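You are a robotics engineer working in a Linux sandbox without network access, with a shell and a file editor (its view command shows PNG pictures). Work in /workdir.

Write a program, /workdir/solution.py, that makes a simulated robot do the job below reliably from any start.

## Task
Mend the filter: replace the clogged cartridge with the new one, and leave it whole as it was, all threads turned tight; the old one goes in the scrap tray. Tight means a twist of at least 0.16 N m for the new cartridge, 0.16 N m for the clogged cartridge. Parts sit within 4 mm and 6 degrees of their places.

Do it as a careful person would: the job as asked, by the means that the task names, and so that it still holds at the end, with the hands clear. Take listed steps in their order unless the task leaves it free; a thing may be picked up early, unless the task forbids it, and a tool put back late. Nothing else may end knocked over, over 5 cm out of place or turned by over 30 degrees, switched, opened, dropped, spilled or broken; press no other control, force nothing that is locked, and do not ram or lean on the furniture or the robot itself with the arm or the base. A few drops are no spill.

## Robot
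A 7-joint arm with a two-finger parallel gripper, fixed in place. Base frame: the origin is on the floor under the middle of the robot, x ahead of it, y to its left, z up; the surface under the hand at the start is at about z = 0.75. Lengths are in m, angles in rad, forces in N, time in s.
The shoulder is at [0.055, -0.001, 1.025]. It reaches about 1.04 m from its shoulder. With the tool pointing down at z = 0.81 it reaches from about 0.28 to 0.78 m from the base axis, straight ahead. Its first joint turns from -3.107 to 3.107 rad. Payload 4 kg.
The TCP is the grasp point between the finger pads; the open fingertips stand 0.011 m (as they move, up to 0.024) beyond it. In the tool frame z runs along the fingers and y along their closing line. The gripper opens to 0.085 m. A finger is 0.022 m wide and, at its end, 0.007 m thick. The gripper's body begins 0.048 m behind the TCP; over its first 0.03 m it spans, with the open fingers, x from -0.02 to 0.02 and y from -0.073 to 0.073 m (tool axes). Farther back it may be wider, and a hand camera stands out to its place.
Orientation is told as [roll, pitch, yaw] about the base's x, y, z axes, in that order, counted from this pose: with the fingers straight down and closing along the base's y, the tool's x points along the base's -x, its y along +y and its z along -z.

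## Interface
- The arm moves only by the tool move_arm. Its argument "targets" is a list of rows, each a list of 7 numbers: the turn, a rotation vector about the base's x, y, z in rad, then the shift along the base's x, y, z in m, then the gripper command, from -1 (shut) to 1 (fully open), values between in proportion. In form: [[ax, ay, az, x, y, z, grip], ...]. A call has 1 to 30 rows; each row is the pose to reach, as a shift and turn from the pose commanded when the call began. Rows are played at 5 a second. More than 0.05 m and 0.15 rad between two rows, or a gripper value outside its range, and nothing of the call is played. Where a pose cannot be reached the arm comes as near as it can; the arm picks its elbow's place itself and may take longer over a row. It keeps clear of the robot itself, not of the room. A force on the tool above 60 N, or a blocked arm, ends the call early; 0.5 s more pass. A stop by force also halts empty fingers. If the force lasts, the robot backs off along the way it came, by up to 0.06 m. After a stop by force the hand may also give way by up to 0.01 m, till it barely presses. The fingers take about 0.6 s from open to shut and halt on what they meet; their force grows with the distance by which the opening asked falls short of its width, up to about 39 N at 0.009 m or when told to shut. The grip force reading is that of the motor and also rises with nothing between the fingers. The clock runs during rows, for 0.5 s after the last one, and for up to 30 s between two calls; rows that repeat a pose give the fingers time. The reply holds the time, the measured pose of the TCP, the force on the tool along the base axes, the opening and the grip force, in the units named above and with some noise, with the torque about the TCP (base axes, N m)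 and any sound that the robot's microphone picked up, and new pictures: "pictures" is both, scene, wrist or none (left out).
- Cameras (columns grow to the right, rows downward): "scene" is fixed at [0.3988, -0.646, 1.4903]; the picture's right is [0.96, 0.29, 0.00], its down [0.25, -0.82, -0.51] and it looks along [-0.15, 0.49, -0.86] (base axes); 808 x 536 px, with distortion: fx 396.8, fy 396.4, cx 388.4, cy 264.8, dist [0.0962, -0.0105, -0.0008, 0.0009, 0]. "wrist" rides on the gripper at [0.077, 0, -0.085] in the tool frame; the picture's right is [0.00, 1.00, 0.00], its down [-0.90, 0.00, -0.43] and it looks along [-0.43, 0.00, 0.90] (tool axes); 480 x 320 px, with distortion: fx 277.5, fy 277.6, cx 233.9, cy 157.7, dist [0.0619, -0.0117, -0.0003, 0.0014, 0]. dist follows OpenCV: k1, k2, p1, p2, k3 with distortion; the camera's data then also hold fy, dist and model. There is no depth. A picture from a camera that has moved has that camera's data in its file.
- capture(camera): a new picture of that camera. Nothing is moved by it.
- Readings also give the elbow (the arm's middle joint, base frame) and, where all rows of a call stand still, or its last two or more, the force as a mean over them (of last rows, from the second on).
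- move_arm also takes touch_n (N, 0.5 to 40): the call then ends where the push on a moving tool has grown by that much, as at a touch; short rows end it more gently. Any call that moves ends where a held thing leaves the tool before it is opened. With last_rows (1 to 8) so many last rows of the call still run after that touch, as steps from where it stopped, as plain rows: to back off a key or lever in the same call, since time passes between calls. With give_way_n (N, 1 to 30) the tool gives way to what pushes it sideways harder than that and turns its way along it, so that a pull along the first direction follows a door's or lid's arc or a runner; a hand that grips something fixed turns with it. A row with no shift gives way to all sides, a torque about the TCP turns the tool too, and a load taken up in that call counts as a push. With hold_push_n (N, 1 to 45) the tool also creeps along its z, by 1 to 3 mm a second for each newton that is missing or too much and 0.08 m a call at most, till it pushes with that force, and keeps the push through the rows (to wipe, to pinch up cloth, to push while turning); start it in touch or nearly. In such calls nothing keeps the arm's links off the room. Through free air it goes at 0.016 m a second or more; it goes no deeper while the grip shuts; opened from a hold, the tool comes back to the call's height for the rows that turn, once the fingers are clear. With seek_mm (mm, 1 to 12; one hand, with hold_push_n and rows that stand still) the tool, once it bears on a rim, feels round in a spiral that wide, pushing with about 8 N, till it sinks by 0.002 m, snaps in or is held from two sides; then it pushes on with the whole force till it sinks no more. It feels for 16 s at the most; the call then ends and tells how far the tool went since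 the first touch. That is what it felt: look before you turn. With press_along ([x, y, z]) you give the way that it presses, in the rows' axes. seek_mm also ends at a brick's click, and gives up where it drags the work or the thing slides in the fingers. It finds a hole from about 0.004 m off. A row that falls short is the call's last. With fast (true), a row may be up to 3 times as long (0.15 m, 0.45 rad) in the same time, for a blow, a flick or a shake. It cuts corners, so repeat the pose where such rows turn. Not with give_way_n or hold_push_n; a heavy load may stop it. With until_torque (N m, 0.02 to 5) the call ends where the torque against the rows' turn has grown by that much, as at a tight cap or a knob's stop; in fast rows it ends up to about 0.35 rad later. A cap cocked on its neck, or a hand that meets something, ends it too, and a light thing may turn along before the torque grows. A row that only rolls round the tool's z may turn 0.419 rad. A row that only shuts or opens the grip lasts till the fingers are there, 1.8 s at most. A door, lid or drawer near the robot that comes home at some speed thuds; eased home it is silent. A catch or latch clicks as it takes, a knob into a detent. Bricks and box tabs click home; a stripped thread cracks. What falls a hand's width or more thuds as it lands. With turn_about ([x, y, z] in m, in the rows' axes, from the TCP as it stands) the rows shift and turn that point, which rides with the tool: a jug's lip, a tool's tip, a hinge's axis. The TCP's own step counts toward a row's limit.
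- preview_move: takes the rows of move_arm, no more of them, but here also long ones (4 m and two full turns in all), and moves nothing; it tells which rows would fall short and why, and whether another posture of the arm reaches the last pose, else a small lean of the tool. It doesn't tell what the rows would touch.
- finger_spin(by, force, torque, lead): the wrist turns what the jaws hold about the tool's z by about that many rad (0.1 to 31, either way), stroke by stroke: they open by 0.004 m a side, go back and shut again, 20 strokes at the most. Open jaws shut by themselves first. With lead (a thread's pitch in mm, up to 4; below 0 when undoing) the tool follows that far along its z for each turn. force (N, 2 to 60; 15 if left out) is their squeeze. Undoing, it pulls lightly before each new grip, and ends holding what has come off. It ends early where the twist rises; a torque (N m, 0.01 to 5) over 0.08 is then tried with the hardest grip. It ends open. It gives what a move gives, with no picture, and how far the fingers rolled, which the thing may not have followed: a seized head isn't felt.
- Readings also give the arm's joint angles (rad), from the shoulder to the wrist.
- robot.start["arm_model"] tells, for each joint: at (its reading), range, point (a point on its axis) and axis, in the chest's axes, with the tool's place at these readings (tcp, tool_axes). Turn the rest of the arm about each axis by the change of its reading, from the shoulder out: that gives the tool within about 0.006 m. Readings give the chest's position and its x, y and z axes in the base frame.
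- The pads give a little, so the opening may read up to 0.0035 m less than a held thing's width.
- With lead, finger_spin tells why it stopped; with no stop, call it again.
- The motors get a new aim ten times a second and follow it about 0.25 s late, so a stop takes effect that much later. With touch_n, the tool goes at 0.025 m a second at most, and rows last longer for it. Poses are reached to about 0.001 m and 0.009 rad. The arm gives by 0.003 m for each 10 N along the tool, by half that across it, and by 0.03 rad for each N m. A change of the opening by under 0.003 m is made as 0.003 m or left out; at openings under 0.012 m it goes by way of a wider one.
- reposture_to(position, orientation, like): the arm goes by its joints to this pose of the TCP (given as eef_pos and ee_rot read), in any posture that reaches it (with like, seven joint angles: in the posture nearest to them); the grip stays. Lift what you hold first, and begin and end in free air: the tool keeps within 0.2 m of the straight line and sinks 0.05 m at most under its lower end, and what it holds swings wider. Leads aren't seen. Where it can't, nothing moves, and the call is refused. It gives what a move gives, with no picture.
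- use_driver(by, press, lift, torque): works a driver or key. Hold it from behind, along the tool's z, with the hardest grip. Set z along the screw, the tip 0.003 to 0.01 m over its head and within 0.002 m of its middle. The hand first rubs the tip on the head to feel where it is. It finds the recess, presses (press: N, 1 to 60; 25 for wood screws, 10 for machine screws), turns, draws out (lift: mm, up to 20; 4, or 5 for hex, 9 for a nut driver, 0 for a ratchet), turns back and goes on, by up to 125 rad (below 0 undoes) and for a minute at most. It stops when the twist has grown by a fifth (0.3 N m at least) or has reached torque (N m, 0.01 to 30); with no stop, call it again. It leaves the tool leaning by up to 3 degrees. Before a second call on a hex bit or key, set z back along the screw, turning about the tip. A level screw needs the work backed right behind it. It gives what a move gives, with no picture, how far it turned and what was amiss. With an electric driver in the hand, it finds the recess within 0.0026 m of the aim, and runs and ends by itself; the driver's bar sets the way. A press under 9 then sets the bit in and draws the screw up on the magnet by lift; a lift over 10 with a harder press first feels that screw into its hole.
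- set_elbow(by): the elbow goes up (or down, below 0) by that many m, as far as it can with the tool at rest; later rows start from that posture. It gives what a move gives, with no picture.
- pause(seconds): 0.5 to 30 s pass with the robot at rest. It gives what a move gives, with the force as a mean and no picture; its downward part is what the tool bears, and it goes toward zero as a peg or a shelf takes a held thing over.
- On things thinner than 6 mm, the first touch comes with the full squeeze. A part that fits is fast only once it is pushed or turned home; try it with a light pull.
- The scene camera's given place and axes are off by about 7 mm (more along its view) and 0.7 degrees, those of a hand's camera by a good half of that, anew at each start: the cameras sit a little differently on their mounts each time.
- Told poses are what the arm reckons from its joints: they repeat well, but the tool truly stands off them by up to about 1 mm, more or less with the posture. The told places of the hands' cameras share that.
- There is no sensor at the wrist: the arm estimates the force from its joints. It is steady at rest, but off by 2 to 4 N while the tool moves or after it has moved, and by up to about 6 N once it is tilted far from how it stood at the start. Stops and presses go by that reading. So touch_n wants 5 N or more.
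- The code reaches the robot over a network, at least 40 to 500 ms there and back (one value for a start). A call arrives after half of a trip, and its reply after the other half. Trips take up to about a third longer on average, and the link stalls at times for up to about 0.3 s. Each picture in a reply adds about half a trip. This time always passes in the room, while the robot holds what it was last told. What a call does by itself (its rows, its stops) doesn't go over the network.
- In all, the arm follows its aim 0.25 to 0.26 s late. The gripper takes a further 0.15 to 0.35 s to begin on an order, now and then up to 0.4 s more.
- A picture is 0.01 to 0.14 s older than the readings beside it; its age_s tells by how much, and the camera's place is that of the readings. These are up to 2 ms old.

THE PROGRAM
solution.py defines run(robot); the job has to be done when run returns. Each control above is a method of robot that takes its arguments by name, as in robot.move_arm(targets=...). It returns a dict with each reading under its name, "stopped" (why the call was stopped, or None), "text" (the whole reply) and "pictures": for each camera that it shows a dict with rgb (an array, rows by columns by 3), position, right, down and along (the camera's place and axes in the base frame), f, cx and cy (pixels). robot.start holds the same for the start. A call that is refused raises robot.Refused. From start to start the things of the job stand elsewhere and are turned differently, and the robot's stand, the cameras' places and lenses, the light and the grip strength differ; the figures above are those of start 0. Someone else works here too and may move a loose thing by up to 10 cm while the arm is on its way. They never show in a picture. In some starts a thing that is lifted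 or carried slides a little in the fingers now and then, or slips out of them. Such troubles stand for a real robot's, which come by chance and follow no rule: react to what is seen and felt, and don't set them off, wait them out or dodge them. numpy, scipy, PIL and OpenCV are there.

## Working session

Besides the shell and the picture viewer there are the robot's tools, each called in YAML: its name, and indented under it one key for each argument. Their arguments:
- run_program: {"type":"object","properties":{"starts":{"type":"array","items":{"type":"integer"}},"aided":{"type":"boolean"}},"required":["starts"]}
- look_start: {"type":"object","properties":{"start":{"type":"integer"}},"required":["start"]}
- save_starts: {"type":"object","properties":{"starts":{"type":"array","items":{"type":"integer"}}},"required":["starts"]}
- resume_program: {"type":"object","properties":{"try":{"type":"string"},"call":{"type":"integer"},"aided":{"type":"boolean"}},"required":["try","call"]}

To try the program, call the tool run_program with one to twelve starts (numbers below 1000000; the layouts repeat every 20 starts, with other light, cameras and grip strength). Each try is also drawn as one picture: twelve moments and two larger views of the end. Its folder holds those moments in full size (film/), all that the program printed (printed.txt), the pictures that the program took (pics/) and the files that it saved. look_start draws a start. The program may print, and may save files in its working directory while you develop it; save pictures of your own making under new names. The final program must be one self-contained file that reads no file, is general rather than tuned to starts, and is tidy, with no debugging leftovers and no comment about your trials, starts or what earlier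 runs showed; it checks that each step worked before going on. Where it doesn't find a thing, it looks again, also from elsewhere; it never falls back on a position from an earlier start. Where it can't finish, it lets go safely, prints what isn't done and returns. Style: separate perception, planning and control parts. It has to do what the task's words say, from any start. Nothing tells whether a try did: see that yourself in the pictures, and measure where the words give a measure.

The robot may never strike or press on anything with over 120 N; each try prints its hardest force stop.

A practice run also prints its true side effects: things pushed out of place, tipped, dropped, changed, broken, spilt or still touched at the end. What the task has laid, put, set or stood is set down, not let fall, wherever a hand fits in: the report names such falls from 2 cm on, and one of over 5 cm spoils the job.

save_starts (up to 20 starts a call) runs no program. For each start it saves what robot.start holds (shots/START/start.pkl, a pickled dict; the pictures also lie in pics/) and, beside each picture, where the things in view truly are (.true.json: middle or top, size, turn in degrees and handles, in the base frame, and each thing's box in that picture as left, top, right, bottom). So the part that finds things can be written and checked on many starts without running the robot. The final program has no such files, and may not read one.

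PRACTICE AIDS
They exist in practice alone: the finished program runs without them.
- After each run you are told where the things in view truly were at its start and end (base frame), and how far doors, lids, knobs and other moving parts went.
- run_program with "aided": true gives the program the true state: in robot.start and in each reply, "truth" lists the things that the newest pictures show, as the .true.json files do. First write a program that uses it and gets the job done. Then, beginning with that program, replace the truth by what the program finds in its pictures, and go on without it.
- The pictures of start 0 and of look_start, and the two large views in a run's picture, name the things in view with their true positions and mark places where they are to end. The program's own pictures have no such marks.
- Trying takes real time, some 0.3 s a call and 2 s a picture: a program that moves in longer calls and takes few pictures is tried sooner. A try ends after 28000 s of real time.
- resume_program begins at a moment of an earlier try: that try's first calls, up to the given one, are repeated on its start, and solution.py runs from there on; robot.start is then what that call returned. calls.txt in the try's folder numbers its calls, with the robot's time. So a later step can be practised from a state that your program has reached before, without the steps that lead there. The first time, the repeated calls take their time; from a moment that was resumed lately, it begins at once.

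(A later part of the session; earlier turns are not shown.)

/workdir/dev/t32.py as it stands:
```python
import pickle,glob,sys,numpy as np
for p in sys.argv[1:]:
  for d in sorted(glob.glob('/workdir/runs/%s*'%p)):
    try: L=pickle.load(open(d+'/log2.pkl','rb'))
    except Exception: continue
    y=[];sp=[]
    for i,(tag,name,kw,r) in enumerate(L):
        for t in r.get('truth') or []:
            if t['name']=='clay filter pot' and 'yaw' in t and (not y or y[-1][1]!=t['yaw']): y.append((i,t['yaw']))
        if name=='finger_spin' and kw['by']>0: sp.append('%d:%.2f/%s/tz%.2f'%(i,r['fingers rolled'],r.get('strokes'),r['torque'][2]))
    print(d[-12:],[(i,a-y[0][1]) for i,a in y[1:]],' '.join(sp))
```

run_program:
  starts: [234,242,243,244,245,246,247,248,249,250,251,252]
  aided: true

```text
start 234: the program ran to its end; ended at 525 s after 248 calls; force stops 0; side effects: none; picture: runs/041_start234/film.png
truly, at the start (base frame, m): clay filter pot middle [0.546, 0.413, 0.82], turned -81.0 degrees; clay filter lid middle [0.546, 0.413, 0.908], turned -81.0 degrees; new cartridge middle [0.879, 0.306, 0.776], turned -25.0 degrees; scrap tray top [0.696, 0.177, 0.754], turned -140.0 degrees
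truly, at the end (base frame, m): clay filter pot middle [0.546, 0.413, 0.82], turned -81.0 degrees; clay filter lid middle [0.546, 0.413, 0.908], turned -81.0 degrees; new cartridge middle [0.879, 0.306, 0.776], turned -25.0 degrees; scrap tray top [0.696, 0.177, 0.754], turned -140.0 degrees; scrap tray middle [0.696, 0.177, 0.767], turned -140.0 degrees; leaflet middle [0.822, 0.645, 0.883], turned -41.0 degrees
TROUBLE 64 the new cartridge is never where it was seen
TROUBLE 123 the new cartridge is never where it was seen
TROUBLE 184 the new cartridge is never where it was seen
TROUBLE 244 the new cartridge is never where it was seen
Not done: stand the new cartridge up; take the lid off; put the clogged cartridge in the scrap tray; screw the new cartridge on tight; put the lid back (the new cartridge is never where it was seen).

start 242: the program ran to its end; ended at 542 s after 145 calls; force stops 0; side effects: none; picture: runs/041_start242/film.png
truly, at the start (base frame, m): clay filter pot middle [0.599, -0.196, 0.82], turned -140.0 degrees; clay filter lid middle [0.599, -0.196, 0.908], turned -140.0 degrees; new cartridge middle [0.629, -0.487, 0.776], turned 174.0 degrees; scrap tray top [0.45, -0.486, 0.754], turned -83.0 degrees; scrap tray middle [0.45, -0.486, 0.767], turned -83.0 degrees
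truly, at the end (base frame, m): clay filter pot middle [0.599, -0.196, 0.82], turned -83.0 degrees; clay filter lid middle [0.599, -0.196, 0.908], turned -139.0 degrees; clogged cartridge middle [0.451, -0.486, 0.807], turned -134.0 degrees; scrap tray top [0.45, -0.486, 0.754], turned -83.0 degrees; leaflet middle [0.882, -0.162, 0.883], turned -98.0 degrees; scrap tray middle [0.45, -0.486, 0.767], turned -83.0 degrees
TROUBLE 68 a part has slipped out of the fingers
Done.

start 243: the program ran to its end; ended at 476 s after 127 calls; force stops 0; side effects: none; picture: runs/041_start243/film.png
truly, at the start (base frame, m): clay filter pot middle [0.349, -0.485, 0.82], turned -146.0 degrees; clay filter lid middle [0.349, -0.485, 0.908], turned -146.0 degrees; new cartridge middle [0.281, -0.696, 0.776], turned -148.0 degrees; scrap tray top [0.135, -0.598, 0.754], turned -144.0 degrees; scrap tray middle [0.135, -0.598, 0.767], turned -144.0 degrees
truly, at the end (base frame, m): clay filter pot middle [0.348, -0.485, 0.82], turned -146.0 degrees; clay filter lid middle [0.348, -0.486, 0.908], turned -146.0 degrees; clogged cartridge middle [0.136, -0.598, 0.807], turned 73.0 degrees; scrap tray top [0.135, -0.598, 0.754], turned -144.0 degrees; scrap tray middle [0.135, -0.598, 0.767], turned -144.0 degrees; leaflet middle [0.624, -0.636, 0.883], turned -135.0 degrees
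Done.

start 244: the program ran to its end; ended at 477 s after 127 calls; force stops 0; side effects: none; picture: runs/041_start244/film.png
truly, at the start (base frame, m): clay filter pot middle [0.247, -0.523, 0.82], turned 161.0 degrees; clay filter lid middle [0.247, -0.523, 0.908], turned 161.0 degrees; new cartridge middle [0.184, -0.763, 0.776], turned 103.0 degrees; scrap tray top [0.006, -0.622, 0.754], turned -134.0 degrees; scrap tray middle [0.006, -0.622, 0.767], turned -134.0 degrees
truly, at the end (base frame, m): clay filter pot middle [0.246, -0.522, 0.82], turned 161.0 degrees; clay filter lid middle [0.246, -0.523, 0.908], turned 161.0 degrees; clogged cartridge middle [0.008, -0.623, 0.807], turned 18.0 degrees; scrap tray top [0.006, -0.622, 0.754], turned -134.0 degrees; leaflet middle [0.532, -0.661, 0.883], turned -139.0 degrees; scrap tray middle [0.006, -0.622, 0.767], turned -134.0 degrees
Done.

start 245: the program ran to its end; ended at 529 s after 142 calls; force stops 0; side effects: none; picture: runs/041_start245/film.png
truly, at the start (base frame, m): clay filter pot middle [0.382, -0.487, 0.82], turned -115.0 degrees; clay filter lid middle [0.382, -0.487, 0.908], turned -115.0 degrees; new cartridge middle [0.312, -0.723, 0.776], turned -127.0 degrees; scrap tray top [0.159, -0.62, 0.754], turned -121.0 degrees
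truly, at the end (base frame, m): clay filter pot middle [0.383, -0.486, 0.82], turned -115.0 degrees; clay filter lid middle [0.382, -0.487, 0.908], turned -114.0 degrees; clogged cartridge middle [0.161, -0.62, 0.807], turned 90.0 degrees; scrap tray top [0.159, -0.621, 0.754], turned -121.0 degrees; leaflet middle [0.603, -0.668, 0.883], turned -140.0 degrees; scrap tray middle [0.159, -0.621, 0.767], turned -121.0 degrees
Done.

start 246: the program ran to its end; ended at 536 s after 166 calls; force stops 0; side effects: none; picture: runs/041_start246/film.png
truly, at the start (base frame, m): clay filter pot middle [0.371, -0.398, 0.82], turned -149.0 degrees; clay filter lid middle [0.371, -0.398, 0.908], turned -149.0 degrees; new cartridge middle [0.206, -0.663, 0.776], turned -85.0 degrees; scrap tray top [0.069, -0.487, 0.754], turned -160.0 degrees; scrap tray middle [0.069, -0.487, 0.767], turned -160.0 degrees
truly, at the end (base frame, m): clay filter pot middle [0.371, -0.398, 0.82], turned -149.0 degrees; clay filter lid middle [0.371, -0.397, 0.908], turned -149.0 degrees; clogged cartridge middle [0.071, -0.488, 0.807], turned 55.0 degrees; scrap tray top [0.069, -0.487, 0.754], turned -160.0 degrees; leaflet middle [0.527, -0.649, 0.883], turned -133.0 degrees; scrap tray middle [0.069, -0.487, 0.767], turned -160.0 degrees
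TROUBLE 105 a part has slipped out of the fingers
Done.

start 247: the program ran to its end; ended at 523 s after 147 calls; force stops 0; side effects: none; picture: runs/041_start247/film.png
truly, at the start (base frame, m): clay filter pot middle [0.255, -0.589, 0.82], turned 165.0 degrees; clay filter lid middle [0.255, -0.589, 0.908], turned 165.0 degrees; new cartridge middle [0.005, -0.759, 0.776], turned -32.0 degrees; scrap tray top [0.011, -0.563, 0.754], turned 163.0 degrees; scrap tray middle [0.011, -0.563, 0.767], turned 163.0 degrees
truly, at the end (base frame, m): clay filter pot middle [0.256, -0.589, 0.82], turned 158.0 degrees; clay filter lid middle [0.256, -0.589, 0.908], turned 164.0 degrees; clogged cartridge middle [0.011, -0.566, 0.807], turned 18.0 degrees; scrap tray top [0.011, -0.563, 0.754], turned 163.0 degrees; leaflet middle [0.361, -0.882, 0.883], turned 178.0 degrees; scrap tray middle [0.011, -0.563, 0.767], turned 163.0 degrees
Done.

start 248: the program ran to its end; ended at 662 s after 200 calls; force stops 0; side effects: none; picture: runs/041_start248/film.png
truly, at the start (base frame, m): clay filter pot middle [0.285, -0.373, 0.82], turned 176.0 degrees; clay filter lid middle [0.285, -0.373, 0.908], turned 176.0 degrees; new cartridge middle [0.176, -0.59, 0.776], turned 20.0 degrees; scrap tray top [0.026, -0.477, 0.754], turned -127.0 degrees; leaflet middle [0.514, -0.615, 0.883], turned -127.0 degrees
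truly, at the end (base frame, m): clay filter pot middle [0.285, -0.374, 0.82], turned 176.0 degrees; clay filter lid middle [0.284, -0.375, 0.908], turned 175.0 degrees; clogged cartridge middle [0.029, -0.478, 0.807], turned -173.0 degrees; scrap tray top [0.026, -0.477, 0.754], turned -127.0 degrees; leaflet middle [0.514, -0.615, 0.883], turned -127.0 degrees; scrap tray middle [0.026, -0.477, 0.767], turned -127.0 degrees
TROUBLE 26 a part has slipped out of the fingers
TROUBLE 89 a part has slipped out of the fingers
TROUBLE 140 the fingers did not close on the new cartridge
Done.

start 249: the program ran to its end; ended at 556 s after 150 calls; force stops 0; side effects: none; picture: runs/041_start249/film.png
truly, at the start (base frame, m): clay filter pot middle [0.347, -0.421, 0.82], turned 179.0 degrees; clay filter lid middle [0.347, -0.421, 0.908], turned 179.0 degrees; new cartridge middle [0.219, -0.68, 0.776], turned -2.0 degrees; scrap tray top [0.088, -0.518, 0.754], turned -157.0 degrees; leaflet middle [0.623, -0.63, 0.883], turned -135.0 degrees
truly, at the end (base frame, m): clay filter pot middle [0.347, -0.421, 0.82], turned 179.0 degrees; clay filter lid middle [0.347, -0.422, 0.908], turned 179.0 degrees; clogged cartridge middle [0.089, -0.517, 0.807], turned 30.0 degrees; scrap tray top [0.088, -0.518, 0.754], turned -157.0 degrees; scrap tray middle [0.088, -0.518, 0.767], turned -157.0 degrees; leaflet middle [0.623, -0.63, 0.883], turned -135.0 degrees
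TROUBLE 25 a part has slipped out of the fingers
Done.

start 250: the program ran to its end; ended at 487 s after 129 calls; force stops 0; side effects: none; picture: runs/041_start250/film.png
truly, at the start (base frame, m): clay filter pot middle [0.351, -0.305, 0.82], turned -169.0 degrees; clay filter lid middle [0.351, -0.305, 0.908], turned -169.0 degrees; new cartridge middle [0.246, -0.648, 0.776], turned 24.0 degrees; scrap tray top [0.134, -0.426, 0.754], turned -121.0 degrees; leaflet middle [0.597, -0.583, 0.883], turned -132.0 degrees
truly, at the end (base frame, m): clay filter pot middle [0.35, -0.305, 0.82], turned -169.0 degrees; clay filter lid middle [0.351, -0.306, 0.908], turned -169.0 degrees; clogged cartridge middle [0.137, -0.427, 0.807], turned 43.0 degrees; scrap tray top [0.134, -0.426, 0.754], turned -121.0 degrees; scrap tray middle [0.134, -0.426, 0.767], turned -121.0 degrees; leaflet middle [0.597, -0.583, 0.883], turned -132.0 degrees
Done.

start 251: the program ran to its end; ended at 486 s after 127 calls; force stops 0; side effects: none; picture: runs/041_start251/film.png
truly, at the start (base frame, m): clay filter pot middle [0.247, -0.379, 0.82], turned -133.0 degrees; clay filter lid middle [0.247, -0.379, 0.908], turned -133.0 degrees; new cartridge middle [0.148, -0.68, 0.776], turned 131.0 degrees; scrap tray top [0.068, -0.515, 0.754], turned -147.0 degrees
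truly, at the end (base frame, m): clay filter pot middle [0.246, -0.379, 0.82], turned -134.0 degrees; clay filter lid middle [0.246, -0.38, 0.908], turned -133.0 degrees; clogged cartridge middle [0.069, -0.516, 0.807], turned 86.0 degrees; scrap tray top [0.068, -0.515, 0.754], turned -147.0 degrees; scrap tray middle [0.068, -0.515, 0.767], turned -147.0 degrees
Done.

start 252: the program ran to its end; ended at 563 s after 170 calls; force stops 0; side effects: none; picture: runs/041_start252/film.png
truly, at the start (base frame, m): clay filter pot middle [0.37, -0.506, 0.82], turned -158.0 degrees; clay filter lid middle [0.37, -0.506, 0.908], turned -158.0 degrees; new cartridge middle [0.255, -0.706, 0.776], turned -122.0 degrees; scrap tray top [0.077, -0.538, 0.754], turned -132.0 degrees; scrap tray middle [0.077, -0.538, 0.767], turned -132.0 degrees
truly, at the end (base frame, m): clay filter pot middle [0.37, -0.508, 0.82], turned -159.0 degrees; clay filter lid middle [0.37, -0.509, 0.908], turned -156.0 degrees; clogged cartridge middle [0.079, -0.531, 0.807], turned 31.0 degrees; scrap tray top [0.077, -0.538, 0.754], turned -132.0 degrees; leaflet middle [0.636, -0.642, 0.883], turned -127.0 degrees; scrap tray middle [0.077, -0.538, 0.767], turned -132.0 degrees
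TROUBLE 28 the new cartridge found nothing to bear on
TROUBLE 142 the fingers did not close on the lid
Done.
```

```bash
cd /workdir; head -22 runs/041_start234/notes.txt | cut -c1-130; python dev/t32.py 041_start242; sed -n '/^4[0-9] /,/^10[0-9] /p' runs/041_start242/notes.txt | grep -v covered | cut -c1-130; sed -n '/^2[0-9] /,/^6[0-9] /p' runs/041_start252/notes.txt | cut -c1-130;  grep "tray\|old_err" runs/041_start252/notes.txt | tail -5
```

```text
3 round 0.98 lid_err[1.7,-1.7]
11 round 0.719 lid_err[3.2,1.5]
16 calib 0.976 [-3.1,-0.1,-6.0,-3.9,1.0,1.1] lid_err[0.6,1.1]
16 leaflet 1
16 tray 0.971 tray_err[-2.1,1.6]
16 cartridge 1.51 4 cart_err[0.8,1.7,0.0] tilt 92/92
16 grasp 3.58 134 0.064
20 cartridge 0 3 cart_err[0.8,1.7,0.0] tilt 92/92
28 tray 0.968
28 cartridge 1.51 4 cart_err[0.6,1.3,0.0] tilt 92/92
28 grasp 3.56 134 0.064
31 cartridge 0 3 cart_err[0.6,1.3,0.0] tilt 92/92
39 tray 0.963
39 cartridge 1.52 4 cart_err[0.5,1.5,0.0] tilt 92/92
39 grasp 3.57 134 0.064
42 cartridge 0 3 cart_err[0.5,1.5,0.0] tilt 92/92
50 tray 0.968
50 cartridge 1.49 4 cart_err[0.9,1.5,0.0] tilt 92/92
50 grasp 3.58 134 0.064
53 cartridge 0 3 cart_err[0.9,1.5,0.0] tilt 92/92
61 tray 0.963
61 cartridge 1.5 4 cart_err[0.6,1.4,0.0] tilt 92/92
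041_start242 [(80, 57.0)] 119:14.14/6/tz0.02 120:0.73/2/tz-0.09 121:0.00/2/tz-0.02
41 held 1.12 1.1 1.04 0.991 [-0.1,-0.1,-2.4] lid_err[0.3,0.4]
43 down 0.000205
48 round 0.818 pot_err[-0.3,0.6]
48 cartridge 1.37 3 old_err[0.2,0.3,-0.5] tilt 0/0
50 take 0.000859
52 pull True [0.0,0.0,0.0] [-1.4, -1.0, 0.0]
53 spin -8.2 None [598.5,-196.0,859.4]
55 pull True [0.0,0.0,0.0] [-0.9, -0.8, 0.8]
56 spin -8.15 None [598.2,-196.3,862.4]
58 pull True [0.0,0.0,0.0] [-0.1, -0.7, -0.2]
59 spin -1.1 None [599.7,-196.9,863.3]
61 pull True [0.0,0.0,0.0] [-3.1, -0.5, 0.8]
62 spin -1.1 None [598.3,-196.5,864.0]
64 pull True [0.0,0.0,0.0] [-0.3, -1.1, -0.1]
65 spin -1.1 None [598.1,-196.2,864.8]
67 pull False [-0.4,0.2,11.2] [-0.4, -1.4, -2.6]
68 TROUBLE a part has slipped out of the fingers
75 round 0.823 pot_err[0.4,0.3]
75 cartridge 1.43 3 old_err[-1.1,0.1,-5.5] tilt 0/0
77 take 0.000824
79 pull True [0.0,0.0,0.0] [0.0, -1.1, 0.7]
80 spin -1.1 None [598.9,-195.7,857.8]
82 pull True [0.0,0.0,0.0] [-1.4, -0.1, 1.1]
83 spin -1.1 None [598.6,-195.3,858.2]
85 pull False [0.0,-0.5,12.5] [-0.3, -0.7, -2.5]
89 held 1.08 1.04 0.982 0.973 [0.2,1.4,2.7] old_err[0.3,0.9,-1.3] tilt 0/1
89 tray 0.979 tray_err[1.2,1.8]
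91 held 1.05 1.06 1.02 0.959 [0.4,0.3,0.1] old_err[0.1,1.2,-1.2] tilt 0/1
93 down -0.00138
97 cartridge 1.74 5 old_err[1.1,0.5,0.5] tilt 0/0
100 round 0.823 pot_err[-0.1,0.8]
21 take 0.000261
24 held 1.05 1.03 0.972 0.909 [1.2,0.8,-0.9] cart_err[0.5,0.1,-0.9] tilt 92/92
26 held 0.794 0.778 0.585 0.535 [-3.8,-2.8,-24.6] cart_err[0.7,-4.4,1.2] tilt 92/88
28 down 0.00293
28 TROUBLE the new cartridge found nothing to bear on
40 tray 0.99
40 cartridge 1.7 4 cart_err[0.5,-1.7,0.0] tilt 92/92
40 grasp 0.118 52 0.072
43 cartridge 1.7 5 cart_err[1.2,-0.9,0.0] tilt 92/92
45 take 0.000642
48 held 1.04 1.02 0.99 0.94 [0.2,-1.1,-2.2] cart_err[0.7,-1.2,-1.0] tilt 92/92
51 held 1.02 1 0.96 0.893 [-0.6,-1.7,0.5] cart_err[1.1,-1.3,0.1] tilt 0/0
53 down -0.000142
55 grasp 0 0 0.085
58 covered [1000.0,1000.0,1000.0,1000.0,1000.0,1000.0,1000.0,1000.0]
58 covered [1000.0,1000.0,1000.0,1000.0,1000.0,1000.0,1000.0,1000.0]
58 covered [1000.0,1000.0,1000.0,1000.0,1000.0,1000.0,1000.0,1000.0]
58 lid 1 1.07 1.11 lid_err[-0.2,-1.4]
60 take 0.000214
95 held 0.696 0.67 0.729 0.545 [0.4,-7.8,1.3] old_err[-0.5,-0.2,8.0] tilt 9/1
95 tray 0.959 tray_err[1.6,-1.3]
97 held 0.743 0.773 0.72 0.71 [0.5,0.6,-6.1] old_err[0.1,-0.6,3.9] tilt 0/8
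104 cartridge 1.74 5 old_err[0.2,-1.1,0.5] tilt 0/0
153 tray 1
```

```bash
cd /workdir; ls; ls src dev runs | head -120; wc -l src/*
```

```text
dev
pics
runs
shots
solution.py
src
src_v1
start0
dev:
_inj.py
_res.py
_x.py
a.png
arm0.py
b.png
binj.sh
build.sh
cstat.py
data.py
e1.py
e2.py
e3.py
e4.py
ed.py
handshape.py
heard.py
inject.py
lay.pkl
lg.py
m0.png
m1.png
m2.png
m3.png
m4.png
mkresume.py
mont.py
pics.py
pt.py
rect.py
scan.py
sh.py
suffix.py
t1.py
t10.py
t11.py
t12.py
t13.py
t14.py
t15.py
t16.py
t17.py
t18.py
t2.py
t3.py
t30.py
t31.py
t32.py
t33.py
t4.py
t5.py
t6.py
t7.py
t8.py
t9.py
tr.py
x1.py
xb.sh
xlib.py

runs:
002_start1
003_start0
004_start0
005_start0
006_start0
006_start1
006_start11
006_start14
007_start20
007_start21
007_start22
007_start23
007_start24
007_start25
007_start26
007_start27
007_start28
007_start29
007_start30
007_start31
008_start2
008_start32
008_start33
008_start34
008_start35
008_start36
008_start37
008_start38
008_start39
008_start7
008_start8
008_start9
009_start8
010_start8
011_start8
012_start8
013_start8
014_start8
015_start8
016_start8
017_start2
017_start20
018_start2
018_start21
019_start21
020_start21
021_start42
021_start43
022_start60
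022_start61
022_start62
022_start63
022_start64
022_start65
022_start66
022_start67
022_start68
022_start69
  266 src/a_head.py
  591 src/b_perc.py
   82 src/c_kin.py
  336 src/d_plan.py
  141 src/e_arm.py
  566 src/f_job.py
 1982 total
```

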